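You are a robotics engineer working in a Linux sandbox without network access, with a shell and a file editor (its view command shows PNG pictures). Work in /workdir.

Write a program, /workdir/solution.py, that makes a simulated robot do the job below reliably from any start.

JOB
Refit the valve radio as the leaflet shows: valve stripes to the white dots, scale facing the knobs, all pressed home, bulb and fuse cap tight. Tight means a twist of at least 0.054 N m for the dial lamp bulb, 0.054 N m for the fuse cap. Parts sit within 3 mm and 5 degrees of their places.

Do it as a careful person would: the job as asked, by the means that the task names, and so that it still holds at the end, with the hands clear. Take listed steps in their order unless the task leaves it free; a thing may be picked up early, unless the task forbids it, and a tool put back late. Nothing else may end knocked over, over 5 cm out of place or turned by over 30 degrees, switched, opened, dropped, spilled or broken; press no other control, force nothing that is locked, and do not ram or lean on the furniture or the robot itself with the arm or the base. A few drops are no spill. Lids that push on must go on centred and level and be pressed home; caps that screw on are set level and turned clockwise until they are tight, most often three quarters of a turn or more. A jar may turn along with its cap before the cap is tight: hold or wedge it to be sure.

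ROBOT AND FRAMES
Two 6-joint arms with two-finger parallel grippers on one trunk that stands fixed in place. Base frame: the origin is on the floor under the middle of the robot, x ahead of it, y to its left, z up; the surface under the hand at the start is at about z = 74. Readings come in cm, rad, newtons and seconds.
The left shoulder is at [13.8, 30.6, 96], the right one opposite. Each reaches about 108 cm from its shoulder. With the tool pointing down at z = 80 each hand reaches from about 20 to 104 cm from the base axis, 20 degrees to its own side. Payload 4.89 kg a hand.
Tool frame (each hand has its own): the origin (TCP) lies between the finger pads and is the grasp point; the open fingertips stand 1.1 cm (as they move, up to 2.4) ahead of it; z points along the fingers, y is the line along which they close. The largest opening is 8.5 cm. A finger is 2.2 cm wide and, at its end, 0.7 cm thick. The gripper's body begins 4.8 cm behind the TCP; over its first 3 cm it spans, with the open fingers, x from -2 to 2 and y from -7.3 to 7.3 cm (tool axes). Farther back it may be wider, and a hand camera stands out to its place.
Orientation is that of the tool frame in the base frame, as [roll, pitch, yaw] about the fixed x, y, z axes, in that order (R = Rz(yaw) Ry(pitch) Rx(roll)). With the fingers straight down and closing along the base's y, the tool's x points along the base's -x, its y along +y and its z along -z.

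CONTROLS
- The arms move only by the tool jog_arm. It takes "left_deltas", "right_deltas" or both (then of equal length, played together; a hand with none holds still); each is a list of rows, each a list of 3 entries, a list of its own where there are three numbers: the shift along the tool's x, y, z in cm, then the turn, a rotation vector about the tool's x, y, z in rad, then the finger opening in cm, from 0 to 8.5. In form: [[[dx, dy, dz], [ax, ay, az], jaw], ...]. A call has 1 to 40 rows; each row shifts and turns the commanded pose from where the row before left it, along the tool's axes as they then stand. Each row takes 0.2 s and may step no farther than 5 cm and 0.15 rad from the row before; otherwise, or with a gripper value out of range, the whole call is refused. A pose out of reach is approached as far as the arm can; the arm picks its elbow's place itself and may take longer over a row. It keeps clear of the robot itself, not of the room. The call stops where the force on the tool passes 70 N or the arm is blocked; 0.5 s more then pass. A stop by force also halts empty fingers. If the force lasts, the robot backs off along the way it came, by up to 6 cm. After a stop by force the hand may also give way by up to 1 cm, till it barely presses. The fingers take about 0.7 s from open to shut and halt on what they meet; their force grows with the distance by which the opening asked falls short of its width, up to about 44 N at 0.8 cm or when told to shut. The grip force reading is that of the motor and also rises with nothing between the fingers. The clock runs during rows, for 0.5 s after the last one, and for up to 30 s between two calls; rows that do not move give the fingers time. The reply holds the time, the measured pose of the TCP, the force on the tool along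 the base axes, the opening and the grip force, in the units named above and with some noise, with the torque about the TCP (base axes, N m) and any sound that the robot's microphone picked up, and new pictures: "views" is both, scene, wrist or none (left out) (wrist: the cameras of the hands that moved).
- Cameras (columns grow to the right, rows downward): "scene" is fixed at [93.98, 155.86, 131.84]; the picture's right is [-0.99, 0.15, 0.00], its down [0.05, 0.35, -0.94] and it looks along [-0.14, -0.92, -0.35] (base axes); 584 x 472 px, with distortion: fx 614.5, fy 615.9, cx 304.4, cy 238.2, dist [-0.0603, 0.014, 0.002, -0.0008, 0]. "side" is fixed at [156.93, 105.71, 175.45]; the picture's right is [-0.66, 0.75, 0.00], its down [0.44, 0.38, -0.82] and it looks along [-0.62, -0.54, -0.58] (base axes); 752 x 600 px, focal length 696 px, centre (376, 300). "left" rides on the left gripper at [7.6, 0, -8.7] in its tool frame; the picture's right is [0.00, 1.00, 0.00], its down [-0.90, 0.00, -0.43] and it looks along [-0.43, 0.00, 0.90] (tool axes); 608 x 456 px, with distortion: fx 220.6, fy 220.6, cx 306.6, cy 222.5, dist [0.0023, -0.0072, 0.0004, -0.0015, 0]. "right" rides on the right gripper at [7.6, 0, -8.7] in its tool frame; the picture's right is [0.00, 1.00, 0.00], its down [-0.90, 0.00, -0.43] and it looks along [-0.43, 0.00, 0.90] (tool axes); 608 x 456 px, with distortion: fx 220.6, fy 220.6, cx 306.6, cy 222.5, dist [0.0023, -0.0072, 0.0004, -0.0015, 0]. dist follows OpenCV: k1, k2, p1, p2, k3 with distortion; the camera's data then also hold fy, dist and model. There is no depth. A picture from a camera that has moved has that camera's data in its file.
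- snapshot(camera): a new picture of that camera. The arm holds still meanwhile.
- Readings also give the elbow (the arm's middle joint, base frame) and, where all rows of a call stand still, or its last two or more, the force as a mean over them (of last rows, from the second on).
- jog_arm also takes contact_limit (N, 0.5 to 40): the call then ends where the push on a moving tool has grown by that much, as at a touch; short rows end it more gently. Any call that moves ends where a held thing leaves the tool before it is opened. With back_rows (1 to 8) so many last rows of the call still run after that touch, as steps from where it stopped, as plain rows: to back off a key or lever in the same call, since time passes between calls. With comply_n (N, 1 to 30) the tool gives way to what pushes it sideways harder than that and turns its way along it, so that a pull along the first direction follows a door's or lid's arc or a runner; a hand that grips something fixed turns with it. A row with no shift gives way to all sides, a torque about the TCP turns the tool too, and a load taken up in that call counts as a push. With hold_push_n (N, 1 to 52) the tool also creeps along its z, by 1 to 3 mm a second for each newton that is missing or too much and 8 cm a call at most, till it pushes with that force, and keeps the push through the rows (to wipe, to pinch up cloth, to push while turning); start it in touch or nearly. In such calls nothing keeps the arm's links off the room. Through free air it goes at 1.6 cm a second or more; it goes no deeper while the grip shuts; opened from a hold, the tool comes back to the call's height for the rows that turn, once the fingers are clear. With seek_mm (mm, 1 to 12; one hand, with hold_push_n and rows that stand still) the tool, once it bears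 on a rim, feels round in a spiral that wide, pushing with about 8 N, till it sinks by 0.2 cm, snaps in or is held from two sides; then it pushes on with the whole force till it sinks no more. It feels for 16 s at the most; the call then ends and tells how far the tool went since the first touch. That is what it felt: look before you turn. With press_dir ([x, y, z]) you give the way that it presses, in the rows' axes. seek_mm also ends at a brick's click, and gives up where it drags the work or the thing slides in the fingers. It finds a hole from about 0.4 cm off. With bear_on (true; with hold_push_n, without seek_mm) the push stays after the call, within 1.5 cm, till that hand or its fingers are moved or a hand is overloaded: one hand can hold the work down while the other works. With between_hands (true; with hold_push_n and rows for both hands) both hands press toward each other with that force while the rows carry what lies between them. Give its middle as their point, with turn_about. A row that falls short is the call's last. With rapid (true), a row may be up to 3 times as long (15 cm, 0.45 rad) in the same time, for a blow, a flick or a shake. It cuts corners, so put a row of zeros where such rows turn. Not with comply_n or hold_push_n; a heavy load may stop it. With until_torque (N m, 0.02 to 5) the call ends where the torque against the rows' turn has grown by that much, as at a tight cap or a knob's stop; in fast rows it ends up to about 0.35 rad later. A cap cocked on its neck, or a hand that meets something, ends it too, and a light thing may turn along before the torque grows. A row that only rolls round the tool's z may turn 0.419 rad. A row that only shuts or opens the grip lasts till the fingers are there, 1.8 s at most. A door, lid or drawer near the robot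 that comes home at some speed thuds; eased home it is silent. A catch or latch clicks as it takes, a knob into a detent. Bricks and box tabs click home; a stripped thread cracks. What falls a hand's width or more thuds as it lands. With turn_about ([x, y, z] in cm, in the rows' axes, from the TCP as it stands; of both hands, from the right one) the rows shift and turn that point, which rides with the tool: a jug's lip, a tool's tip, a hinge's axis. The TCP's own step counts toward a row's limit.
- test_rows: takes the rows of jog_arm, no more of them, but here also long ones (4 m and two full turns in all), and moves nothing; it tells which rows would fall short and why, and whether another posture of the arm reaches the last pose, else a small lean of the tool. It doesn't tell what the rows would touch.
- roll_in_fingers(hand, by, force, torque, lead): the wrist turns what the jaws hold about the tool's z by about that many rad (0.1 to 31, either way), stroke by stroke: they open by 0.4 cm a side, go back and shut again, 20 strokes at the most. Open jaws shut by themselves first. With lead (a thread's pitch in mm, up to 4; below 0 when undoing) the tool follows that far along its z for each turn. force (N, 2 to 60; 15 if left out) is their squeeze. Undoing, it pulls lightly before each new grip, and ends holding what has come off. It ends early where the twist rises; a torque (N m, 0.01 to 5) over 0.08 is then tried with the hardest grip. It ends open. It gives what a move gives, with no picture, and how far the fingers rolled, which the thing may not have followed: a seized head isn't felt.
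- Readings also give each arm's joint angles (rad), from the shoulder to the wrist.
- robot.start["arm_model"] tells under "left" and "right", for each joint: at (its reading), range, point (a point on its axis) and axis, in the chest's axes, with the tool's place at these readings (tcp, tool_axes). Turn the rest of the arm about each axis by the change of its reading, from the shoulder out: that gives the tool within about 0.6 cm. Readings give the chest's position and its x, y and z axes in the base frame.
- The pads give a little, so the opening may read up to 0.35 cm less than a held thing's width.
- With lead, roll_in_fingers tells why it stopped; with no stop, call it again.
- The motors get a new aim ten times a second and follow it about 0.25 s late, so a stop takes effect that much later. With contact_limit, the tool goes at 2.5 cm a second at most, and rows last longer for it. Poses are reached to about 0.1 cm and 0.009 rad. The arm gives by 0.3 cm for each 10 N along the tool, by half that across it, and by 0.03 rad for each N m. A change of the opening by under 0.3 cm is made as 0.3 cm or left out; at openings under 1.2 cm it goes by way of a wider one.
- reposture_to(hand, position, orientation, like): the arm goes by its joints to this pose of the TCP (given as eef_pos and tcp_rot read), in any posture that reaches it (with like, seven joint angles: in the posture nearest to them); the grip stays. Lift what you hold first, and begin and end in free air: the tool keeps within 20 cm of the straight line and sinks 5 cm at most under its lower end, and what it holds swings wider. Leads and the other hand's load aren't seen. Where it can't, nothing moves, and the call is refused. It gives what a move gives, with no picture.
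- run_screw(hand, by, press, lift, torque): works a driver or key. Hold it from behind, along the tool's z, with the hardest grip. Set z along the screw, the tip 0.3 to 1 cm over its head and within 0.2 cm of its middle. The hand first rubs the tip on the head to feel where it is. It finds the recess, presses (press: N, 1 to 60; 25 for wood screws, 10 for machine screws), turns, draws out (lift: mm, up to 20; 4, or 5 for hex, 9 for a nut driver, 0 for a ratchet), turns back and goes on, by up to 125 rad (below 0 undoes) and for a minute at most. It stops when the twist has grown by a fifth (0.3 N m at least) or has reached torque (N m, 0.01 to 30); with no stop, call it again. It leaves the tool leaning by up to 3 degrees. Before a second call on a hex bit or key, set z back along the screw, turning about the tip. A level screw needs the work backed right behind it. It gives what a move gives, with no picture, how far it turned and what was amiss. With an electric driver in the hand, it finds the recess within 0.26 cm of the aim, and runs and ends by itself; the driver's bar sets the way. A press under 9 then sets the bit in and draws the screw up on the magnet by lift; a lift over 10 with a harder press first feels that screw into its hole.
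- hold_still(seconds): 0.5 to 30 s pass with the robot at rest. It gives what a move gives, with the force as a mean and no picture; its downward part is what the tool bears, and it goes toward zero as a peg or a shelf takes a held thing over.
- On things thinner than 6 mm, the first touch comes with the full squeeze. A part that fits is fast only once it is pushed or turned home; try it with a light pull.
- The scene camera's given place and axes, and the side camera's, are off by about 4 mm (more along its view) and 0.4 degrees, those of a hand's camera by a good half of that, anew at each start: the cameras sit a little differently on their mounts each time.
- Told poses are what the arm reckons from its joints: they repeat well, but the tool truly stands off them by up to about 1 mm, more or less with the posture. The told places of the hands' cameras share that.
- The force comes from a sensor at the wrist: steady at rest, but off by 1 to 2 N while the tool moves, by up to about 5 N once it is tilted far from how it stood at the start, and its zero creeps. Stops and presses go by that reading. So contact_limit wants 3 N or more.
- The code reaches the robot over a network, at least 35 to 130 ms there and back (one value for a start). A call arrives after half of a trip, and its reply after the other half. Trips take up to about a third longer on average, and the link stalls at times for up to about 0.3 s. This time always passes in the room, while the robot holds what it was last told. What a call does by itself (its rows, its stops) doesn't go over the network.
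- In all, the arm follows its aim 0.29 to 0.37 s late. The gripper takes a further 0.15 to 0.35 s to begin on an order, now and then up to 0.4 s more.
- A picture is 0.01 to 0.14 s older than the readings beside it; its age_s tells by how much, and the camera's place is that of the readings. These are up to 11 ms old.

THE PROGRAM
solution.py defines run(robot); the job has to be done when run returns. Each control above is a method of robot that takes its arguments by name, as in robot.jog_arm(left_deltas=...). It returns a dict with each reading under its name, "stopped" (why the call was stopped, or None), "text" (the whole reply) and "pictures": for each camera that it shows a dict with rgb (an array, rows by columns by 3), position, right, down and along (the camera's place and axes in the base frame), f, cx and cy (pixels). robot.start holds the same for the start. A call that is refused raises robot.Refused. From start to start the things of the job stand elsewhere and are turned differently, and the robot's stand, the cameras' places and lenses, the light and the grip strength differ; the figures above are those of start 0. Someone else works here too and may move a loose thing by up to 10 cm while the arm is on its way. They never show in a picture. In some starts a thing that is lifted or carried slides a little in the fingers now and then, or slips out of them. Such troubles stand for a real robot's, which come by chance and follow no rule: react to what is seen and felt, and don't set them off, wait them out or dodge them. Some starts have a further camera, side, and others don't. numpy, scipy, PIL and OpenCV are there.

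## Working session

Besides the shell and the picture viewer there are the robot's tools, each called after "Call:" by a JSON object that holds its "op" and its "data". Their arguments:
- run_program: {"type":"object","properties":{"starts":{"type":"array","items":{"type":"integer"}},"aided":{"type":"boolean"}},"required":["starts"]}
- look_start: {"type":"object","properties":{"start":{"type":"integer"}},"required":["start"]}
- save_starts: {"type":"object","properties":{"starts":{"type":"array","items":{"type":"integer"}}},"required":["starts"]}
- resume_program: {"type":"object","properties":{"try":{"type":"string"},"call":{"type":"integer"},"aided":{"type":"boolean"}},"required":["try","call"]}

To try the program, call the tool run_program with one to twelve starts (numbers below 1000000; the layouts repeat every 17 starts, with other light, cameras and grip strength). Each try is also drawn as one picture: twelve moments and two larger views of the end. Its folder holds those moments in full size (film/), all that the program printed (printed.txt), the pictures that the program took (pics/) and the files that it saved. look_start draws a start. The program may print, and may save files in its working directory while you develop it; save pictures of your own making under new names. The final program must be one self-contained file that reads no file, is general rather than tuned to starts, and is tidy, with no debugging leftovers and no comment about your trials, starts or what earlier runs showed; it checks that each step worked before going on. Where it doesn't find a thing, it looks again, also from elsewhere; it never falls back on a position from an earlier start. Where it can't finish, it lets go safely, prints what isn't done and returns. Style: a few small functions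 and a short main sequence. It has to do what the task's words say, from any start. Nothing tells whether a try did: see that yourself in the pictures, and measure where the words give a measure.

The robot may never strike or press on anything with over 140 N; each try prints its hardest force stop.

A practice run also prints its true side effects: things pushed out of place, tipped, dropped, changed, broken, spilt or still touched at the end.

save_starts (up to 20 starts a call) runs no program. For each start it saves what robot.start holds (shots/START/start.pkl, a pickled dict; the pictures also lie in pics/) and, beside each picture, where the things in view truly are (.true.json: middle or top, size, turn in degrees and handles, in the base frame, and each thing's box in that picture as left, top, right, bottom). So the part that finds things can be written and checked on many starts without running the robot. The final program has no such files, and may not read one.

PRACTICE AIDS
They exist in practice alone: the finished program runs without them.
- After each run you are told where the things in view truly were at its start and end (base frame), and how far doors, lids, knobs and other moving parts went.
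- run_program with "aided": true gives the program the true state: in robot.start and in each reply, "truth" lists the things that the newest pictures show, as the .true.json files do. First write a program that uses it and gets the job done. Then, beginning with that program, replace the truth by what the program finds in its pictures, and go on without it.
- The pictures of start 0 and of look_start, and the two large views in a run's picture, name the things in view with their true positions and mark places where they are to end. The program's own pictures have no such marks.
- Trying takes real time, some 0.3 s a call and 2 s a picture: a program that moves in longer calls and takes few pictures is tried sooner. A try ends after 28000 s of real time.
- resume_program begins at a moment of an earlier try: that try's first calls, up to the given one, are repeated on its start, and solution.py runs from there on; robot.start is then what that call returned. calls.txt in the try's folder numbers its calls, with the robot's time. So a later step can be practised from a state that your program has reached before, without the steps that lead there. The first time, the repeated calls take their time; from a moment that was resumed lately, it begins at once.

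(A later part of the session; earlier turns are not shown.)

```bash
cd /workdir; cat src/55*.py src/60*.py
```

```text
# ---------------------------------------------------------------- choosing grasps

@dataclass(eq=False)
class Part:
    name: str
    place: tuple  # on the deck
    home: float  # the height of its foot over the deck once it is in
    depth: float  # how far it goes down from where a miss would stop it
    free: float  # how far above home it is clear of its seat
    touch: float  # the force, in N, that tells of a miss
    pressed: bool = True  # whether it has to be pressed home
    T: np.ndarray = None  # its pose, while it is found and not in the hand
    rating: float = 0.0  # how well the pictures bore that pose out
    roll_known: bool = False
    screwed: float = 0.0  # how far it has been turned in its thread
    fitted: bool = False

    @property
    def kind(self):
        return KINDS[self.name]

    @property
    def middle(self):
        return middle_of(self.kind, self.T)


@dataclass(eq=False)
class Grasp:
    hold: np.ndarray  # the tool's pose in the part's frame
    width: float
    slack: float  # room on each side while the fingers come and go
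    cost: float
    firm: bool  # good for pushing the part home
    goal: np.ndarray = None  # where the part is to go


def contact_length(kind, axis, hold):
    """How long a stretch of the part the pads bear on."""
    tip, (low, high) = fingertip(kind.widths[axis]), kind.grip
    across = np.arange(0.1 - min(kind.half[1 - axis], 1.5), min(kind.half[1 - axis], 1.5), 0.2) if kind.square else (-0.2, 0, 0.2)
    along = np.arange(low - 0.55, high, 0.1)
    x, _, ahead = apply(inverse(hold), corners(across, (0,), along)).T
    covered = ((abs(x) < 1.1) & (ahead < tip) & (ahead > tip - 3.7)).reshape(-1, len(along)).sum(0) >= 3
    on_base = len(kind.bands) > 1 and covered[along < low].any()
    return 0.0 if on_base else 0.1 * covered[along > low].sum()


@functools.lru_cache(None)
def holds(kind, axis):
    """Tool poses that close along y on the part's width along that axis, with their cost, firmness and family."""
    width, found = kind.widths[axis], []
    wanted = min(2.6, 0.8 * np.ptp(kind.grip))
    for tilt, camera in itertools.product((0, 15, 30, 40, 50, 60, 75, 90, 110, 130, 145), (0, 1)):
        places = itertools.product(np.linspace(*kind.grip, 7), (-1.3, -1.0, -0.6, -0.3, 0.0, 0.25, 0.45, 0.7, 1.1, 1.9))
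        for z, depth in places if tilt else [(z, 0) for z in np.arange(*kind.grip, 0.2)]:
            hold = shift(z=z) @ turn(Y * np.radians(tilt)) @ turn(X * np.pi) @ turn(Z * np.pi * camera) @ shift(z=depth - fingertip(width))
            length, lowest = contact_length(kind, axis, hold), apply(hold, finger_balls(width)[:, :3])[:, 2].min()
            cost = 3 * max(0, 1 - length / wanted) - 0.1 * length + 0.8 * min(tilt / 57, 1.6) ** 2 + 0.03 * lowest + 0.1 * abs(hold[0, 3])
            if length > 0.45:
                found.append((hold, cost, length > 0.55 * wanted and tilt <= 60, 1000 * tilt + 100 * camera + int(12 * lowest / kind.height + 20)))
    columns = [np.array(column) for column in zip(*found)]
    palm = hand_balls(width)
    free = clearance([body(kind, shift(z=100))], shift(z=100) @ columns[0], palm[abs(palm[:, 1]) < 1]) > 0
    return [column[free] for column in columns]


def rolls(part):
    """The turns about the part's axis at which the fingers may close on it, each with the axis of its thickness there."""
    if part.kind.square:
        return [(0, 1), (np.pi, 1)] + [(np.pi / 2, 0), (-np.pi / 2, 0)] * (part.kind.half[0] < 4)
    if is_upright(part.T):
        return [(roll, 1) for roll in compass(24)]
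    return [(np.arctan2(part.T[2, 1], part.T[2, 0]) + np.radians(lean), 1) for lean in (0, -10, 10, -20, 20)]


def strain(joints):
    """A cost for postures near the ends of the elbow's and the wrist's ranges."""
    bend, roll = joints[:, 2], abs(joints[:, 5])
    return 2 * (0.6 - bend).clip(0) + 8 * (bend - 2.48).clip(0) + 0.05 * roll ** 2 + 5 * (roll - 2.7).clip(0)


def grasps(solids, side, part):
    """The ways to take the part where it is."""
    found = []
    for roll, axis in rolls(part):
        stack, costs, firm, family = holds(part.kind, axis)
        stack, width = turn(Z * roll) @ stack, part.kind.widths[axis]
        tools = part.T @ stack
        joints, usable = backward(side, tools)
        costs = costs + strain(joints) / 2 + (tools[:, 2, 1] / 0.35) ** 2
        usable &= (tools[:, 2, 2] < -0.45) & (abs(tools[:, 2, 1]) < 0.4) & (joints[:, 2] < 2.6)
        usable[usable] = clearance(solids, tools[usable], finger_balls(width + 0.4)[::6]) > 0
        left, best = np.flatnonzero(usable), {}
        for slack, penalty in ((0.7, 0.0), (0.4, 0.3), (0.2, 1.2)):
            room = approach_clearance(solids, side, tools[left], gripper_balls(width + 2 * slack))
            for i, free in zip(left[room > 0], room[room > 0]):
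                cost = costs[i] + penalty + 4 * max(0, 0.2 - free)
                if family[i] not in best or cost < best[family[i]].cost:
                    best[family[i]] = Grasp(stack[i], width, slack, cost, firm[i])
            left = left[room < 0.1]
        found += best.values()
    return found


def pairings(solids, side, options, goals, goal_costs=0.0):
    """The grasps, each with a goal at which the hand has room to let go, the best first."""
    if not options or not len(goals):
        return
    tools = (np.array(goals)[None] @ np.array([grasp.hold for grasp in options])[:, None]).reshape(-1, 4, 4)
    joints, reachable = backward(side, tools)
    costs = (np.array([grasp.cost for grasp in options])[:, None] + goal_costs + np.zeros(len(goals))).ravel()
    costs = costs + strain(joints)
    order = [i for i in np.argsort(costs) if reachable[i] and tools[i, 2, 2] < -0.45]
    for first in range(0, min(len(order), 6000), 300):
        batch = np.array(order[first:first + 300])
        widths = np.array([options[i // len(goals)].width for i in batch])
        room = np.zeros(len(batch))
        for width in set(widths):
            room[widths == width] = approach_clearance(solids, side, tools[batch[widths == width]], gripper_balls(width + 0.8))
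        totals = costs[batch] + 2 * (0.5 - room).clip(0)
        for k in np.argsort(totals):
            if room[k] > 0:
                yield replace(options[batch[k] // len(goals)], goal=goals[batch[k] % len(goals)], cost=totals[k])


# ---------------------------------------------------------------- what is known about the bench

def leaflet_parts():
    """The parts in the leaflet's order."""
    plugged = lambda name, place, free=1.65: Part(name, place, -1.25, 1.25, free, 10)
    return ([plugged("aerial", (-15.0, 9.5), 5.6), Part("scale", (3.0, 10.0), 0.0, 4.3, 4.8, 2.2)]
            + [plugged("coil can", PLATES[1]), plugged("coil can", PLATES[2]), plugged("capacitor", PLATES[0])]
            + [Part("bulb", LAMP_HOLDER, 2.0, 0.8, 0.8, 2.5, False)]
            + [plugged(name, (VALVE_X[name], VALVE_Y)) for name in ("detector", "output", "rectifier", "mixer", "amplifier")]
            + [Part("screening can", (VALVE_X[name], VALVE_Y), 0.05, 1.0, 6.6, 8) for name in ("mixer", "amplifier")]
            + [Part("fuse", FUSE_HOLDER, 0.2, 1.8, 2.3, 2.5, False), plugged("plug", (-7.5, -8.0))]
            + [Part("fuse cap", FUSE_HOLDER, 1.9, 1.5, 2.0, 2.5, False)] + [Part("knob", shaft, 0.4, 1.35, 1.7, 10) for shaft in SHAFTS])


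FIXTURES = {"deck": (DECK_LOOK, DECK_MARKS, DECK_Z, 35.0, 22.5), "rack": (RACK_LOOK, RACK_MARKS, RACK_Z, 18.0, 30.0),
            "tray": (TRAY_LOOK, TRAY_MARKS, TRAY_Z, 18.0, 30.0), "spare": (SPARE_LOOK, SPARE_MARKS, TRAY_Z, 15.0, 28.0),
            "leaflet": (LEAFLET_LOOK, LEAFLET_MARKS, TABLE_Z, 42.0, 0.1)}


class Bench:
    """The poses of the fixtures (the spare tray belongs to another job), of the parts and of what the hand carries."""

    def __init__(self, hand):
        self.hand, self.parts, self.frames = hand, leaflet_parts(), {}
        self.bystanders, self.mirages, self.surveys, self.rim, self.scores = [], [], 0, None, {}
        self.load, self.grasp = None, None

    def solids(self, *without):
        found = self.bystanders + [body(part.kind, part.T) for part in self.parts if part.T is not None and part not in without]
        for name, T in self.frames.items():
            if name == "leaflet":
                found.append(block(T @ LEAFLET_SHEET, (-21.5, 21.5), (0, 30.5), (-3, 0.5)))
            else:
                found += deck_solids(T) if name == "deck" else [slab(T, *FIXTURES[name][3:])]
        return found

    def is_holding(self):
        left = "left the tool" in (self.hand.stopped or "")
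        return self.load is not None and not left and self.hand.opening > max(self.grasp.width - 0.35, self.grasp.width / 2)

    def covers(self, name, points, margin=0.0):
        local = abs(apply(inverse(self.frames[name]), points))
        return (local[..., 0] < FIXTURES[name][3] / 2 + margin) & (local[..., 1] < FIXTURES[name][4] / 2 + margin)

    def floor(self, points):
        """The level on which a part would rest at each point; not a number where none can be."""
        levels = np.where(np.any([self.covers(name, points, 24) for name in ("deck", "rack", "tray")], 0), TABLE_Z, np.nan)
        for name in set(self.frames) - {"leaflet"}:
            levels[self.covers(name, points)] = np.nan if name == "spare" else FIXTURES[name][2]
        if "leaflet" in self.frames:
            local = apply(inverse(self.frames["leaflet"]), points)
            levels[(abs(local[..., 0]) < 21) & (local[..., 1] > 0) & (local[..., 1] < 30)] = np.nan
        return levels

    def on_table(self, point):
        """Whether the point lies among the things that the table was seen to bear."""
        return cv2.pointPolygonTest(self.rim, tuple(map(float, point[:2])), True) > -0.3

    def free_spots(self, part):
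        """A few points, on the table and on the rack, with room to lay a part down."""
        grid = apply(self.frames["deck"], area(0, 0, 80, 80, 1.5))
        grid = grid[[cv2.pointPolygonTest(self.rim, tuple(point), True) > 2 for point in grid[:, :2].tolist()]] * (1, 1, 0) + TABLE_Z * Z
        room = distances(self.solids(part), grid + 8 * Z, 20).clip(0, 8) / 4 + self.elbow_room(part, grid)
        room -= 0.3 * (np.linalg.norm((grid - shoulder(self.hand.side))[:, :2], axis=1) - 80).clip(0)
        spots = []
        for point in grid[np.argsort(-room)][:np.sum(room > 5)]:
            if len(spots) < 4 and all(np.linalg.norm(point - spot) > 7 for spot in spots):
                spots.append(point)
        return spots + [apply(self.frames["rack"], RACK_FLAT)]

    def elbow_room(self, part, points):
        return distances([(shift(z=50) @ T, half, rounding) for T, half, rounding in self.solids(part)], points + 51.5 * Z, 8)

    def stands(self, part):
        """The poses in which the trays hold such a part."""
        rack, tray = self.frames["rack"], self.frames["tray"]
        places = {"knob": KNOB_PLACES, "screening can": CAN_PLACES, "fuse cap": [CAP_PLACE]}.get(part.name, [])
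        holes = [AERIAL_HOLE] if part.name == "aerial" else RACK_HOLES + [PLUG_HOLE] * (part.name == "plug") if part.kind.pins else []
        sunk = {"fuse": [shift(*FUSE_PLACE, -1.4)], "bulb": [shift(*BULB_HOLE, -0.9)],
                "scale": [flat(*SCALE_PLACE, 0, -np.pi / 2)]}.get(part.name, [])
        return [rack @ shift(*hole, -PIN) for hole in holes] + [tray @ T for T in sunk + [shift(*place, 0) for place in places]]

    def seats(self, part):
        return [self.frames["deck"] @ flat(*part.place, part.home, roll) for roll in compass(part.kind.symmetry or 24)]

    def has_room(self, part, T, squeeze=0.8):
        """Whether the part could be at T without lying in the other things, its support aside."""
        radius = min(part.kind.half)
        axis = apply(T, np.outer(np.linspace(min(PIN + radius, part.kind.height / 2), part.kind.height - radius, 5), Z))
        return distances(self.solids(part), axis + Z * (1.5 * is_upright(T) + max(0, 0.2 - squeeze))).min() > radius - squeeze

    def balance(self, views):
        """Takes the white balance from the table round the fixtures, where it is a little shaded."""
        points = np.concatenate([apply(self.frames[name], border(0, 0, *np.add(FIXTURES[name][3:], margin)))
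                                 for name in ("deck", "rack", "tray") for margin in (6, 9)]) * (1, 1, 0) + TABLE_Z * Z
        self.hand.grey = 1.1 * bench_grey(views, points[self.floor(points) == TABLE_Z])

    def find_fixtures(self, chart, names):
        """Tells whether all of them are known afterwards."""
        points = plane_points(np.eye(4), chart.xs, chart.ys)
        for name in names:
            look, marks, z = FIXTURES[name][:3]
            allowed = ~np.any([self.covers(other, points, 5) for other in set(self.frames) - {name}] + [points[..., 2] > 0], 0)
            if name == "spare":
                allowed &= self.covers("rack", points, 20)
            score, x, y, yaw = chart.match(look, compass(90), allowed=allowed)[0]
            T, share = fit_flat(chart.views, marks, flat(x, y, z, yaw))
            self.scores[name] = score, share
            if score > (0.35 if name in ("leaflet", "spare") else 0.55):
                self.frames[name] = T
        return set(names) <= set(self.frames)

    def find_bystanders(self, chart):
        """Whatever stands on the spare tray."""
        if "spare" in self.frames:
            points = plane_points(np.eye(4), chart.xs, chart.ys)
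            taken = (chart.odds(TRAY_Z + 1, "wood") < 0.4) & self.covers("spare", points, -2.0)
            for contour in cv2.findContours(taken.astype(np.uint8), cv2.RETR_EXTERNAL, cv2.CHAIN_APPROX_NONE)[0]:
                middle, size, angle = cv2.minAreaRect(points[contour[:, 0, 1], contour[:, 0, 0], :2].astype(np.float32))
                x, y = np.array(size) / 2 + 0.3
                if len(contour) > 8:
                    self.bystanders.append(block(flat(*middle, TRAY_Z, np.radians(angle)), (-x, x), (-y, y), (0, 6), 0.7 * min(x, y)))

    def track(self, view):
        """Brings the near fixtures' poses in line with a new picture."""
        solids = self.solids()
        if self.load:
            solids.append(body(self.load.kind, view.tool @ inverse(self.grasp.hold)))
        for name in set(self.frames) - {"leaflet"}:
            if self.covers(name, view.tool[:3, 3], 7):
                T, share = fit_flat([view], FIXTURES[name][1], self.frames[name], (5, 3, 2, 2), solids, (0.1, 0.1, 0.004))
                if share > 0.5:
                    for part in self.parts:
                        if part.fitted and name == "deck":
                            part.T = T @ inverse(self.frames[name]) @ part.T
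                    self.frames[name] = T

    def find_parts(self, parts, chart, least):
        """Looks for the parts where they are expected, and for the rest all over the chart. The surest finds count first."""
        near = lambda T: T is not None and chart.xs[0] < T[0, 3] < chart.xs[-1] and chart.ys[0] < T[1, 3] < chart.ys[-1]
        before = {part: part.T for part in parts}
        for part in parts:
            part.T = None
        for guessing, limit in ((False, 0.45), (True, least)):
            found = []
            for part in {part.name: part for part in parts if part.T is None}.values():
                poses = [T for T in self.stands(part) + [before[twin] for twin in parts if twin.name == part.name] if near(T)]
                if guessing:
                    poses += guesses(chart, part.kind, self.floor, lambda T: self.has_room(part, T, 1.2))
                found += self.ratings(part, chart.views, poses)
            for rating, name, T in sorted(found, key=lambda item: -item[0] * 0.7 ** self.doubts(*item[1:])):
                part = next((part for part in parts if part.name == name and part.T is None), None)
                if part and rating > limit and self.has_room(part, T):
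                    part.T, part.rating = T, rating
        for part, T in before.items():
            part.roll_known &= T is not None and part.T is not None and is_upright(T) and gap(T, part.T)[0] < 0.5
            if part.roll_known and not part.kind.square:
                part.T = part.T @ turn(Z * yaw_of(inverse(part.T) @ T))

    def ratings(self, part, views, poses):
        """(rating, name, refined pose) for each pose. Poses that parts seldom take count less."""
        found, solids = [], self.solids(part)
        for T, rating in (best_fit(views, part.kind, T, solids) for T in poses if self.has_room(part, T, 1.2)):
            if not any(gap(T, stand)[0] < 0.7 for stand in self.stands(part)):
                rating *= 0.95 if not is_upright(T) and self.floor(middle_of(part.kind, T)) == TABLE_Z else 0.8
            found.append((rating, part.name, T))
        return found

    def doubts(self, name, T):
        """How often a close look did not bear out such a part there."""
        return sum(name == other and gap(T, place)[0] < 3 for other, place in self.mirages)
```

```bash
cd /workdir; cat src/65*.py src/80*.py
```

```text
# ---------------------------------------------------------------- getting about and looking

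def swing(side, A, B, step=4.5):
    """Poses from A (left out) to B with all joints turning evenly."""
    start, end = backward(side, np.array([A, B]))[0]
    along = lambda count: list(forward(side, np.linspace(start, end, count + 1))[0])
    rough = along(12)
    distance, angle = np.max([gap(P, Q) for P, Q in zip(rough, rough[1:])], 0)
    return along(int(12.5 * max(distance / step, angle * 32 / step)) + 1)[1:-1] + [B]


def raised(side, T, height):
    """T lifted to at least this height, and drawn toward the shoulder as far as the arm's reach demands."""
    inward = unit((shoulder(side) - T[:3, 3]) * (1, 1, 0))
    poses = np.array([shift(*max(0, height - T[2, 3]) * (Z + slope * inward)) @ T for slope in (0, 0.15, 0.3, 0.5, 0.8, 1.2, 2.0)])
    return poses[backward(side, poses)[1].argmax()]


def travel(bench, goal):
    """Moves the hand to the goal by the lowest way that keeps it and its load clear."""
    hand, solids = bench.hand, bench.solids()
    balls = gripper_balls(hand.opening if bench.load else max(hand.jaw, hand.opening))
    if bench.load:
        balls = np.r_[balls, part_balls(bench.load.kind, inverse(bench.grasp.hold))]
    near = bench.load or gap(hand.tool, goal)[0] < 3
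    for height in (0, 86, 90, 94, 98, 103, 110, 118) if near else (TALL + 2, 91, 94, 98, 103, 110, 118):
        A, B = raised(hand.side, hand.tool, height), raised(hand.side, goal, height)
        legs = lambda step: [between(hand.tool, A, step), swing(hand.side, A, B, step), between(B, goal, step)]
        path = np.array([hand.tool] + sum(legs(1.5), []))
        room = np.minimum(clearance(solids, path, balls), 2 * arm_clearance(solids, hand.side, path) + 1)
        run = 0.2 * np.r_[0, np.cumsum(np.linalg.norm(np.diff(path[:, :2, 3], axis=0), axis=1))]
        if (room >= np.minimum(1.2, np.minimum(room[0] + run, room[-1] + run[-1] - run) - 0.15)).all():
            if not hand.play([T for leg in legs(4.5) for T in leg + leg[-1:] * (len(leg) > 1)]):
                raise Trouble(f"the arm was stopped on its way ({hand.stopped})")
            return
    raise Trouble("there is no clear way for the arm")


def look_at(bench, point, offset):
    """Takes a picture of the point from about point + offset."""
    hand, eye = bench.hand, point + offset
    outward = unit((eye - shoulder(hand.side)) * (1, 1, 0))
    choices = list(itertools.product((0, 2, 4, 7, 11, 16, 22), (0, 2, 5, 9), np.radians((0, 20, 35, 50)), compass(12)))
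    tools = np.array([shift(*eye - back * outward + up * Z) @ turn(np.cross(outward, Z) * tilt) @ turn(Z * yaw) @ turn(X * np.pi)
                      for back, up, tilt, yaw in choices]) @ shift(*-CAMERA[:3, 3])
    x, y, z = (inverse(tools @ CAMERA) @ np.r_[point, 1])[:, :3].T
    joints = backward(hand.side, np.r_[tools, [hand.tool]])[0]
    costs = (np.array([back + 0.7 * up for back, up, _, _ in choices]) + 5 * np.hypot(x / z, y / z + 0.25)
             + 1.2 * abs(joints[:-1] - joints[-1]).max(1))
    usable = (abs(x) < 0.6 * z) & (y > -0.6 * z) & (y < 0.05 * z) & (arm_clearance(bench.solids(), hand.side, tools) > 0.5)
    usable[usable] = clearance(bench.solids() + [slab(shift(z=TALL - 1.5), 400, 400)], tools[usable], gripper_balls(8.5)) > 1.5
    if not usable.any():
        raise Trouble("the camera can't get there")
    hand.jaw = 8.5
    travel(bench, tools[np.flatnonzero(usable)[costs[usable].argmin()]])
    return hand.look()


def look_down(hand, x, y, facing=X):
    """Takes a picture from so high up that nothing on the bench is in the way."""
    goal = aimed((x, y, 116), -Z, -facing)
    hand.line(shift(z=max(0, 116 - hand.tool[2, 3])) @ hand.tool)
    hand.play(swing(hand.side, hand.tool, goal) + [goal])
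    return hand.look()


def overview(hands):
    """Finds the fixtures, and gives the bench with the arm that is nearer to the rack. The other arm is put aside."""
    bench, views = Bench(hands[0]), []
    for spots in (((48, 32), (78, 36)), ((60, 60), (70, 15))):
        views += [look_down(hand, x, y * hand.side) for hand in sorted(hands, key=lambda hand: abs(hand.tool[1, 3])) for x, y in spots]
        for hand in hands:
            hand.grey = 0.93 * bench_grey([view for view in views if view.hand is hand], area(70, 30 * hand.side, 50, 60, 1.0) + TABLE_Z * Z)
        if bench.find_fixtures(Chart(views, (70, 0), 85, 0.5), ("deck", "rack", "tray")):
            break
    else:
        raise Trouble("the radio and its trays are not all in sight")
    bench.hand, idle = sorted(hands, key=lambda hand: np.linalg.norm(bench.frames["rack"][:3, 3] - shoulder(hand.side)))
    idle.play(swing(idle.side, idle.tool, aimed((28, 48 * idle.side, 115), -Z, -X)))
    views, middle = [view for view in views if view.hand is bench.hand], bench.frames["deck"][:3, 3]
    for angles in ((0.9, -0.9), (1.8, -1.8)):
        views += [look_down(bench.hand, *middle[:2], heading(angle)) for angle in angles]
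        bench.balance(views)
        if bench.find_fixtures(Chart(views, middle, 60, 0.5), ("leaflet",)):
            return bench
    raise Trouble("the leaflet is not in sight")


def calibrate(bench):
    """Finds how the camera sits on the hand, from three differently turned looks at the deck."""
    hand, deck, views = bench.hand, bench.frames["deck"], []
    inward = unit((shoulder(hand.side) - deck[:3, 3]) * (1, 1, 0))
    for yaw in (-1.7, 0, 1.7):
        tools = np.array([aimed(deck[:3, 3] + inward * back + Z * (13 + back), -Z, apply(turn(Z * yaw), inward)) for back in range(0, 20, 2)])
        room = np.minimum(clearance(bench.solids(), tools, gripper_balls(8.5)) - 1.5, arm_clearance(bench.solids(), hand.side, tools))
        travel(bench, tools[np.argmax(room > 0.9)])
        views.append(hand.look())
    mount = lambda n: shift(*n[3:6]) @ turn(n[6:9])
    place = lambda n, view: view.told @ inverse(mount(n)) @ inverse(view.told) @ nudged(deck, n)
    n, share = fit_edges(views, DECK_MARKS, place, (1, 1, 0.3, 0.3, 0.3, 0.3, 0.005, 0.005, 0.005), (14, 10, 7, 4, 2.5, 2, 2))
    if share < 0.7:
        raise Trouble("the deck does not show clearly enough to measure the camera by it")
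    hand.mount, bench.frames["deck"] = mount(n), nudged(deck, n)


def survey(bench):
    """Looks all round the fixtures, each time from other places, and finds the loose parts."""
    spots = ([("tray", *spot) for spot in ((13, -8), (13, 14), (-12, 18), (-4, -4), (-22, -16))]
             + [("rack", x, y * way) for x, way in ((26, 1), (9, -1), (-9, 1)) for y in (-15, 0, 15)])
    offset = (30, 24, 35)[bench.surveys % 3] * Z + min(bench.surveys, 1) * 5 * heading(2.4 * bench.surveys)
    views = [look_at(bench, apply(bench.frames[name], (x, y + 2, 0)), offset) for name, x, y in spots]
    bench.balance(views)
    chart = Chart(views, bench.frames["deck"][:3, 3], 60, 1 / 3)
    if not bench.surveys:
        bench.find_fixtures(chart, ("rack", "tray", "spare"))
        bench.find_bystanders(chart)
    bench.surveys += 1
    loose = {part: part.T for part in bench.parts if not part.fitted and part is not bench.load}
    bench.find_parts(list(loose), chart, 0.25)
    for part, T in loose.items():
        if part.T is None and T is not None and bench.has_room(part, T):
            part.T = T
    feet = [apply(T, patch(0, 0, *FIXTURES[name][3:])) for name, T in bench.frames.items()]
    bench.rim = cv2.convexHull(np.float32(np.vstack(feet + [part.middle for part in bench.parts if part.T is not None])[:, :2]))


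def find_stripe(bench, part, views):
    """Looks at a standing valve from the sides till its stripe shows."""
    side = -part.T[:3, 1] if part.roll_known else unit((shoulder(bench.hand.side) - part.middle) * (1, 1, 0))
    for angle in (0, 1.9, -1.9, np.pi):
        views.append(look_at(bench, part.middle, Z * 15 + 12 * apply(turn(Z * angle), side)))
        part.T = refit(views, part.kind, part.T, bench.solids(part))[0]
        roll = stripe_roll(views[2:], part.T, bench.solids(part))
        part.T, part.roll_known = part.T @ turn(Z * (roll or 0)), roll is not None
        if part.roll_known:
            return


def inspect(bench, part):
    """Finds the part's pose, and those of its neighbours, from close by; gives the pictures."""
    for _ in range(4):
        if part.T is None:
            survey(bench)
            continue
        expected, middle = part.T, part.middle
        across = np.cross(Z, unit((middle - shoulder(bench.hand.side)) * (1, 1, 0)))
        views = [look_at(bench, middle, 20 * Z + side * across) for side in (-5.5, 5.5)]
        bench.track(views[1])
        bench.find_parts([part], Chart(views, middle, 16, 0.25), max(0.3, 0.42 - 0.04 * bench.doubts(part.name, expected)))
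        if part.T is not None and np.linalg.norm(part.middle - middle) < 2.5:
            break
        bench.mirages.append((part.name, expected))
    else:
        raise Trouble("it does not show clearly")
    for other in bench.parts:
        if other.T is not None and other is not part and not other.fitted and np.linalg.norm(other.middle - part.middle) < 11:
            T, rating = best_fit(views, other.kind, other.T, bench.solids(other))
            other.T = T if rating > 0.45 and not is_upright(T) else other.T
    if part.kind.square or not part.kind.symmetry:
        part.roll_known = True
    elif is_upright(part.T) and part.kind.symmetry == 1:
        find_stripe(bench, part, views)
    elif not is_upright(part.T):
        roll = pin_roll(views, part.kind, part.T) if part.kind.symmetry == 2 else None
        part.T, part.roll_known = part.T @ turn(Z * (roll or 0)), roll is not None
    return views


# ---------------------------------------------------------------- making a part fast, and the main sequence

def press_home(bench, part):
    """Presses on the part's top with shut fingers."""
    hand, tools = bench.hand, (from_above(bench, part, part.kind.height, 0.0, tilt=tilt) for tilt in (0, 0.15, 0.3))
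    tool = next((tool for tool in tools if tool is not None), None)
    if tool is None:
        raise Trouble("the hand has no room over it")
    hand.grip(0.0)
    travel(bench, shift(z=2.5) @ tool)
    hand.line(shift(z=1.3) @ tool, 0.5, rest=1, contact_limit=6)
    snaps = hand.snaps
    height, _ = ease_down(hand, tool[2, 3], 1.5, 15, 45)
    hand.line(shift(z=3) @ tool, 1.0)
    if hand.snaps == snaps and not -0.4 < height < 0.22:
        raise Trouble("it does not sit home")


def final_twist(hand, width):
    """Turns on slowly; tells whether the measured twist got well over what counts as tight."""
    hand.rest()
    zero = hand.torque[2]
    hand.grip(width - 0.3)
    for _ in range(16):
        hand.play([hand.tool @ turn(Z * 0.03)] * 2)
        if hand.torque[2] - zero > 0.1:
            return True
    return False


def screw_tight(bench, part):
    """Screws in the part that rests on its holder, in strokes as long as the room round it allows."""
    hand, kind, width = bench.hand, part.kind, part.kind.widths[0]
    for stroke in (2.6, 2.0, 1.5, 1.1, 0.7):
        tool = from_above(bench, part, kind.grip[1] - 0.9, width + 1.0, np.arange(-0.1, stroke + 0.6, 0.15))
        if tool is not None:
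            break
    else:
        raise Trouble("the hand has no room to turn it")
    hand.jaw = width + 1.2
    travel(bench, shift(z=HOVER) @ tool)
    if likeness([hand.look()], kind, bench.seats(part)[0]) < 0.15:
        raise Trouble("it does not stand on its holder")
    if not hand.line(tool, 1.0, rest=1, contact_limit=6):
        raise Trouble("the fingers met something on their way down")
    hand.settle(tool)
    hand.jaw, tight = width + 0.9, False
    for _ in range(int(34 / stroke)):
        part.screwed += hand.roll(stroke)
        tight = bool(hand.stopped) and part.screwed > 6 and final_twist(hand, width)
        if tight or hand.stopped:
            break
        hand.grip(width + 0.9)
        hand.line(shift(z=hand.tool[2, 3] - tool[2, 3]) @ tool, rest=1)
    hand.grip(width + 1.0)
    hand.line(shift(z=HOVER) @ hand.tool, 2.0)
    if not tight:
        raise Trouble("it did not get tight")


def recover(bench):
    """Gets the hand empty and clear after a step went wrong."""
    hand, part = bench.hand, bench.load
    hand.rest()
    if bench.is_holding():
        T = hand.tool @ inverse(bench.grasp.hold)
        move = hole_move(bench, part, [bench.grasp]) or rest_move(bench, part, [bench.grasp], T)
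        if move is None:
            raise Trouble("there is no place to put it down")
        deliver(bench, move, False, away=np.zeros(3))
        return
    bench.load = None
    hand.line(backed_off(hand.tool, max(0.0, 86 - hand.tool[2, 3])), 1.5)
    if part:
        part.T = lying(part.kind, *hand.tool[:2, 3], TABLE_Z + min(part.kind.half), 0)


def fit(bench, part):
    troubles = 0
    for _ in range(16):
        try:
            if bench.load:
                recover(bench)
            snaps = bench.hand.snaps
            if advance(bench, part):
                if part.name in ("bulb", "fuse cap"):
                    screw_tight(bench, part)
                elif part.pressed and bench.hand.snaps == snaps:
                    press_home(bench, part)
                part.fitted = True
                return
        except Trouble as trouble:
            print(f"{part.name}: {trouble}")
            troubles += 1
            try:
                recover(bench)
                if troubles % 3 == 0:
                    survey(bench)
            except Trouble as trouble:
                print(f"{part.name}: {trouble}")
    raise Trouble(f"the {part.name} could not be fitted")


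def run(robot):
    bench = None
    try:
        bench = overview([Hand(robot, "left"), Hand(robot, "right")])
        calibrate(bench)
        survey(bench)
        for part in bench.parts:
            fit(bench, part)
    except Trouble as trouble:
        print(f"Stopped: {trouble}.")
    if bench:
        bench.hand.line(shift(z=max(0.0, 100 - bench.hand.tool[2, 3])) @ bench.hand.tool)
        print("Not fitted:", ", ".join(part.name for part in bench.parts if not part.fitted) or "nothing")
```

```bash
cd /workdir; cat src/70*.py
```

```text
# ---------------------------------------------------------------- deciding where a part goes next

def seat_move(bench, part, options):
    """The best of the grasps with which the part can go straight into its seat."""
    if part.kind.symmetry and not part.roll_known:
        return None
    if len(part.kind.bands) > 1:
        options = [replace(grasp, cost=grasp.cost + (1 + grasp.hold[1, 0]) / 2) for grasp in options if grasp.hold[2, 2] < -0.9]
    return next(pairings(bench.solids(part), bench.hand.side, [grasp for grasp in options if grasp.firm], bench.seats(part)), None)


def staging_move(bench, part, options, goals, onward, away, limit):
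    """The best move to one of the goals; its cost, which must be below the limit, includes that of the onward moves from there."""
    side, solids, best, tried = bench.hand.side, bench.solids(part), None, []
    goals = [T for T in goals if bench.has_room(part, T, -0.8) and (away is None or np.linalg.norm(T[:3, 3] - away) > 12)]
    costs = np.array([1 + 0.2 * max(0, np.linalg.norm((T[:3, 3] - shoulder(side))[:2]) - 82) for T in goals])
    for move in pairings(solids, side, options, goals, costs):
        if move.cost > limit or len(tried) > (5 if best else 14):
            break
        if not any(move.goal is T for T in tried):
            tried.append(move.goal)
            here = part.T, part.roll_known
            part.T, part.roll_known = move.goal, True
            further = grasps(solids, side, part)
            for step in onward:
                after = step(bench, part, further)
                if after and move.cost + after.cost < limit:
                    best, limit = replace(move, cost=move.cost + after.cost), move.cost + after.cost - 0.3
                if after:
                    break
            part.T, part.roll_known = here
    return best


def hole_move(bench, part, options, away=None, limit=20.0):
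    """The same for standing the part in one of the trays' places."""
    holes = [T @ turn(Z * roll) for T in bench.stands(part) for roll in compass({"coil can": 4, "scale": 1}.get(part.name, 12))]
    if part.name == "capacitor" and not part.roll_known:
        options = [grasp for grasp in options if shows_pins(grasp)] or options
    return staging_move(bench, part, options, holes, [seat_move], away, limit)


def shows_pins(grasp):
    eye = apply(grasp.hold, CAMERA[:3, 3])
    return np.hypot(eye[0], eye[1]) > 1.6 * eye[2]


def rest_move(bench, part, options, T, away=None, limit=20.0):
    """The same for laying the part, now at T, down elsewhere, turned about the upright only."""
    tilt = pose(rotation=T[:3, :3]) @ shift(z=-part.kind.height / 2)
    resting = shift(z=-min(apply(tilt, piece)[:, 2].min() for piece in part.kind.pieces)) @ tilt
    goals = [flat(*spot, yaw) @ resting for spot in bench.free_spots(part) for yaw in compass(12)]
    return staging_move(bench, part, options, goals, [seat_move, hole_move], away, limit)


def next_move(bench, part, options, T, away=None):
    """The first move on the cheapest way to the part's seat, and whether it ends there."""
    best = direct = seat_move(bench, part, options) if away is None else None
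    if part.kind.pins or not best and not is_upright(T):
        best = hole_move(bench, part, options, away, best.cost - 1 if best else 20.0) or best
    if not (is_upright(T) and part.kind.pins):
        best = rest_move(bench, part, options, T, away, best.cost - 1.5 if best else 20.0) or best
    return best, best is direct


# ---------------------------------------------------------------- picking and placing

def pick(bench, part, grasp, views):
    """Lifts the part; tells whether it came free."""
    hand = bench.hand
    hand.jaw = grasp.width + 2 * grasp.slack
    travel(bench, backed_off(part.T @ grasp.hold, HOVER))
    view = hand.look()
    bench.track(view)
    T = refit(views + [view], part.kind, part.T, bench.solids(part))[0]
    if gap(T, part.T)[0] > 0.6 or is_missing(view, part.kind, T, bench.solids(part)):
        raise Trouble("it is no longer where it was")
    tool = T @ grasp.hold
    hand.line(backed_off(tool, HOVER - 1), rest=1)
    hand.settle(backed_off(tool, HOVER - 1))
    if not hand.play(between(hand.tool, backed_off(tool, 1.5), 0.5) + between(backed_off(tool, 1.5), tool, 0.25), contact_limit=6):
        raise Trouble("the fingers met something on their way down")
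    hand.settle(tool)
    hand.grip(grasp.width - 1.2)
    if abs(hand.opening - grasp.width) > min(0.4, 0.7 * grasp.width):
        hand.grip(grasp.width + 2 * grasp.slack)
        raise Trouble("the fingers did not close on it")
    bench.load, bench.grasp, part.T = part, replace(grasp, width=hand.opening), None
    if not hand.line(shift(z=1.6) @ tool, 0.3, contact_limit=10) and bench.is_holding():
        hand.line(tool, 0.3, contact_limit=6)
        let_go(bench)
        return False
    check_load(bench)
    hand.line(shift(z=HOVER) @ tool, 2.0)
    check_load(bench)
    return True


def check_load(bench):
    if not bench.is_holding():
        raise Trouble("it slipped out of the fingers")


def held_pose(view, kind, grasp):
    """The pose of the held part that the picture bears out. It may have slid or swung between the pads."""
    start = view.tool @ inverse(grasp.hold)
    pivot = aimed(apply(view.tool, Z * (fingertip(grasp.width) - 1)), start[:3, 2], view.tool[:3, 1])
    slips = [shift(0, y, z) for y, z in ((0.35, 0), (-0.35, 0), (0, 0.35), (0, -0.35), (0, -0.7), (0, -1.1), (0.5, -0.5), (-0.5, -0.5))]
    fits = []
    for slip in [np.eye(4)] + slips + [turn(X * angle) for angle in (0.15, -0.15)]:
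        place = lambda n, view=None: pivot @ slip @ shift(*n[:3]) @ turn((n[3], n[4], 0)) @ inverse(pivot) @ start
        n, share = fit_edges([view], kind.pieces, place, (0.01, 0.03, 0.03, 0.01, 0.005), (4, 2.5, 2, 2))
        fits.append((share - 0.1 * bool(fits), place(n)))
    return max(fits, key=lambda fit: fit[0])[1]


def measure_load(bench):
    """Corrects the hold, and the near fixtures, by a picture."""
    hand, part, grasp = bench.hand, bench.load, bench.grasp
    view, kind = hand.look(), part.kind
    check_load(bench)
    if part.name != "scale":
        T = held_pose(view, kind, grasp)
        if kind.symmetry and not kind.square:
            roll = pin_roll([view], kind, T) if shows_pins(grasp) else stripe_roll([view], T) if kind.symmetry == 1 else None
            if roll is not None:
                T, part.roll_known = T @ turn(Z * roll), True
        grasp.hold = inverse(T) @ view.tool
    bench.track(view)


def let_go(bench):
    hand, part, grasp = bench.hand, bench.load, bench.grasp
    part.T, bench.load = hand.tool @ inverse(grasp.hold), None
    hand.grip(grasp.width + 0.8)
    hand.play(between(hand.tool, backed_off(hand.tool, 1.5), 0.75) + between(backed_off(hand.tool, 1.5), backed_off(hand.tool, HOVER), 2.5))


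def give_way(hand, force, torque, axis):
    """A small level move that eases the side force on the tool, and the twist about the upright through the point axis."""
    sideways = (0.02 * force[:2] * (abs(force[:2]) > 0.8)).clip(-0.08, 0.08)
    if axis is None:
        return shift(*sideways)
    twist = torque[2] + np.cross(hand.tool[:3, 3] - axis, force)[2] / 100
    twisted = abs(twist) > 0.04 + 0.1 * np.hypot(*hand.tool[:2, 2])
    return shift(*axis) @ flat(*sideways, 0, np.clip(0.1 * twist * twisted, -0.02, 0.02)) @ shift(*-axis)


def ease_down(hand, home, depth, touch, push, axis=None):
    """Lowers the tool toward the height home, giving way, till the force is touch or, once it is well in, push.

    Gives the height over home at which it ends, and the way from the TCP to where it then bears."""
    hand.rest()
    force0, torque0, snaps = hand.force, hand.torque, hand.snaps
    for count in range(70):
        force, height = hand.force - force0, hand.tool[2, 3] - home
        limit = np.interp(depth - height, (0.05, 0.15, 0.45), (touch, max(touch, min(push, 18)), push))
        room = height if height < depth - 0.45 else height - depth
        if force[2] > limit or height < -0.7 or hand.snaps > snaps and force[2] > 10:
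            break
        eased = give_way(hand, force, hand.torque - torque0, axis) @ hand.tool
        if force[2] < 1.5 and room > 0.6:
            hand.line(shift(z=0.3 - room) @ eased, 0.2, rest=1, contact_limit=4)
        else:
            strained = count < 30 and (gap(eased, hand.tool)[1] > 0.01 or np.linalg.norm(force[:2]) > 4)
            hand.line(shift(z=-0.03 if strained else -np.clip(0.025 * (limit + 1 - force[2]), 0.1, 0.25)) @ eased, rest=1)
    lever = 100 * np.cross(Z, hand.torque - torque0) / max(force[2], 1)
    hand.line(shift(z=0.022 * max(0, force[2] - 2)) @ hand.tool)
    return height, lever


def probes(kind):
    """Offsets (x, y, roll) to try in turn where a part does not find its place at once."""
    ring = lambda radius, count: [(*radius * heading(angle + radius)[:2], 0) for angle in compass(count)]
    twists = lambda angle: [(0, 0, angle), (0, 0, -angle)] * (kind.symmetry > 0 and not kind.square)
    return twists(0.15) + ring(0.2, 6) + twists(0.33) + ring(0.38, 8)


def set_in(bench, goal, depth, free, touch, push, slack):
    """Feels the held part into the place at goal, till it is within slack of it.

    Where it lands on a rim, it tries away from a caught end, or round about."""
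    hand, kind, offset, around = bench.hand, bench.load.kind, np.zeros(3), probes(bench.load.kind)
    pinned = len(kind.pins) > 1 and is_upright(goal)
    for _ in range(len(around) + 1):
        tool = nudged(goal, offset) @ bench.grasp.hold
        if hand.line(shift(z=free) @ tool, 1.5, rest=1, contact_limit=6):
            hand.settle(shift(z=free) @ tool)
        else:
            hand.line(shift(z=0.4) @ hand.tool)
        height, lever = ease_down(hand, tool[2, 3], depth, touch, push, nudged(goal, offset)[:3, 3] if pinned else None)
        check_load(bench)
        if -0.6 < height < slack:
            return
        if pinned and depth + 0.15 < height < depth + 1.3:
            goal, height = shift(z=height - depth) @ goal, depth
        hand.line(shift(z=max(0.3, free - height)) @ hand.tool, 0.5)
        if height < depth - 0.45 or not around:
            break
        end = lever @ goal[:3, 0] if kind.half[0] > 5 else 0
        offset = offset - 0.14 * np.sign(end) * goal[:3, 0] if abs(end) > 5 else np.array(around.pop(0))
    raise Trouble("it did not go in")


def from_above(bench, part, height, opening, rolls=(0,), tilt=0.0):
    """A roomy tool pose that has the fingertips at this height of the seated part, or None."""
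    side, solids = bench.hand.side, bench.solids(*[other for other in bench.parts if other.place == part.place])
    tools = np.array([bench.seats(part)[0] @ flat(0, 0, height, yaw) @ turn(X * (np.pi + tilt)) @ shift(z=-fingertip(opening))
                      for yaw in compass(36)])
    room = np.min([approach_clearance(solids, side, tools @ turn(Z * roll), gripper_balls(opening)) for roll in rolls], 0)
    wrist = backward(side, np.r_[tools, [bench.hand.tool]])[0][:, 5]
    room[wrist[:-1] - max(rolls) < -ROLL_LIMIT] = -1
    return tools[np.argmax(np.where(room > 0, room.clip(None, 1.0), -9) - 0.05 * abs(wrist[:-1] - wrist[-1]))] if room.max() > 0 else None


def feel_for(bench, part, move, to_seat):
    """The numbers for set_in: depth, free height, touch and push force, and slack."""
    if to_seat:
        push = part.touch if not part.pressed else 27 if move.hold[2, 2] < -0.8 else 18
        return part.depth, part.free, part.touch, push, min(part.depth - 0.45, 1.0) if part.pressed else 0.4
    sunk = 4.3 if part.name == "scale" else bench.floor(move.goal[None, :3, 3])[0] - move.goal[2, 3]
    return (sunk, sunk + 0.4, 3, 3, min(sunk - 0.45, 1.0)) if sunk > 0.5 else (1, 0.6, 2.2, 2.2, 0.55)


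def deliver(bench, move, to_seat, away=None):
    """Takes the held part to the move's goal, or to a better one if it turns out to sit otherwise in the fingers."""
    part, hand, solids = bench.load, bench.hand, bench.solids()
    for _ in range(3):
        frame = "deck" if to_seat else "tray" if bench.covers("tray", move.goal[:3, 3]) else "rack"
        feel, local = feel_for(bench, part, move, to_seat), inverse(bench.frames[frame]) @ move.goal
        travel(bench, shift(z=feel[1] + 1.2) @ move.goal @ bench.grasp.hold)
        measure_load(bench)
        goal = bench.frames[frame] @ local
        if not part.kind.square and not (to_seat and part.kind.symmetry):
            goal = goal @ turn(Z * yaw_of(move.hold @ inverse(bench.grasp.hold)))
        tool = goal @ bench.grasp.hold
        better = not to_seat and away is None and part.name == "capacitor" and seat_move(bench, part, [bench.grasp])
        room = approach_clearance(solids, hand.side, tool[None], gripper_balls(move.width + 0.6))[0]
        if not better and gap(tool, hand.tool)[1] < 0.3 and room > -0.1:
            set_in(bench, goal, *feel)
            let_go(bench)
            return to_seat
        move, to_seat = next_move(bench, part, [bench.grasp], goal, away)
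        if move is None:
            break
    raise Trouble("there is no place to which this hold can take it")


# ---------------------------------------------------------------- freeing a part that can't be grasped

def drag_tools(bench, part, start, stroke):
    """A pose in which the shut fingertips bear on the lying part's top, and which stays clear over the stroke."""
    kind, side = part.kind, bench.hand.side
    point = apply(start, Z * (kind.height / 2 + (0.6 if len(kind.bands) < 2 else -0.6) * bool(kind.pins)))
    point[2] = 2 * point[2] - bench.floor(point)
    if not kind.square and abs(unit(stroke) @ start[:3, 2]) < 0.5:
        point -= unit(stroke) * min(0.5, np.linalg.norm(stroke) / 4)
    choices = list(itertools.product(np.radians((0, 15, 30, 40, 50)), compass(24), (0, np.pi)))
    tools = np.array([shift(*point) @ turn(Z * yaw) @ turn(Y * -tilt) @ turn(X * np.pi) @ shift(1.1 * (tilt > 0), 0, -fingertip(0)) @ turn(Z * camera)
                      for tilt, yaw, camera in choices])
    room = np.min([approach_clearance(bench.solids(part), side, shift(*stroke * k - 0.15 * Z) @ tools, gripper_balls(0)) for k in (0, 0.5, 1)], 0)
    costs = np.array([tilt for tilt, _, _ in choices]) + 0.3 * abs(tools[:, :3, 1] @ start[:3, 2]) + (0.5 - room).clip(0)
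    costs += strain(backward(side, tools)[0]) / 3
    return tools[np.where(room > 0, costs, np.inf).argmin()] if (room > 0).any() else None


def drag_plan(bench, part):
    """The first stroke of the shortest drag, along or across the part, after which it can be grasped."""
    along = unit(part.T[:3, 2] * (1, 1, 0))
    across, solids = np.cross(Z, along), bench.solids(part)
    steps = itertools.product((0, 0.8, -0.8, 1.5, -1.5, 2.5, -2.5, 4, -4), (0, *(s * d for d in (1.5, 3, 5, 7, 10, 13, 17, 22) for s in (1, -1))))
    plans = [legs for a, b in sorted(steps, key=lambda step: 2.5 * abs(step[0]) + abs(step[1]))[1:]
             for legs in ([[a * across, b * along], [b * along, a * across]] if a and b else [[a * across + b * along]])]
    gearing = lambda leg: 1 if part.kind.square or abs(leg @ along) > 0.1 else 2
    for legs in plans:
        stops = [shift(*offset) @ part.T for offset in np.cumsum([0 * Z] + legs, 0)]
        way = [T for A, B in zip(stops, stops[1:]) for T in between(A, B, 1.5)]
        if bench.on_table(middle_of(part.kind, stops[-1])) and all(bench.has_room(part, T, 0.3) for T in way):
            if any(grasp.slack > 0.3 for grasp in grasps(solids, bench.hand.side, replace(part, T=stops[-1]))):
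                strokes = [leg * gearing(leg) * min(1, 1.6 / np.linalg.norm(leg)) ** (gearing(leg) - 1) for leg in legs]
                tools = [drag_tools(bench, part, T, stroke) for T, stroke in zip(stops, strokes)]
                if all(tool is not None for tool in tools):
                    return tools[0], strokes[0], strokes[0] / gearing(legs[0])
    return None


def drag(bench, part, tool, stroke, result):
    hand = bench.hand
    hand.jaw = 0.0
    travel(bench, shift(z=3) @ tool)
    hand.line(shift(z=0.6) @ tool, 1.0, rest=1)
    if hand.line(shift(z=-0.5) @ tool, 0.1, contact_limit=3):
        raise Trouble("the fingertips did not find it")
    end = shift(*stroke) @ hand.tool
    hand.play([hand.tool] * 3 + between(hand.tool, end, max(0.2, np.linalg.norm(stroke) / 30)) + [end] * 2,
              hold_push_n=4, press_dir=(-hand.tool[2, :3]).tolist())
    part.T, part.roll_known = shift(*result) @ part.T, False
    hand.play(between(hand.tool, shift(z=0.6) @ hand.tool, 0.2) + [shift(z=3) @ hand.tool])


def advance(bench, part, away=None):
    """Handles the part once: drags it free, clears a neighbour away or carries it on. Tells whether it is in its seat."""
    views = inspect(bench, part)
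    options = grasps(bench.solids(part), bench.hand.side, part)
    move, to_seat = next_move(bench, part, options, part.T, away)
    if move and pick(bench, part, move, views):
        return deliver(bench, move, to_seat, away)
    if move and gap(part.T, bench.seats(part)[0])[0] > 1.0:
        raise Trouble("it is held fast")
    if move:
        return True
    plan = None if is_upright(part.T) or len(options) > 30 else drag_plan(bench, part)
    if plan:
        drag(bench, part, *plan)
        return False
    others = [other for other in bench.parts if other is not part and other.T is not None and not other.fitted]
    nearest = min(others, key=lambda other: distances([body(other.kind, other.T)], part.middle[None], 20)[0], default=None)
    if away is not None or nearest is None or np.linalg.norm(nearest.middle - part.middle) > 14:
        raise Trouble("the fingers can't get at it")
    advance(bench, nearest, part.middle)
    return False
```

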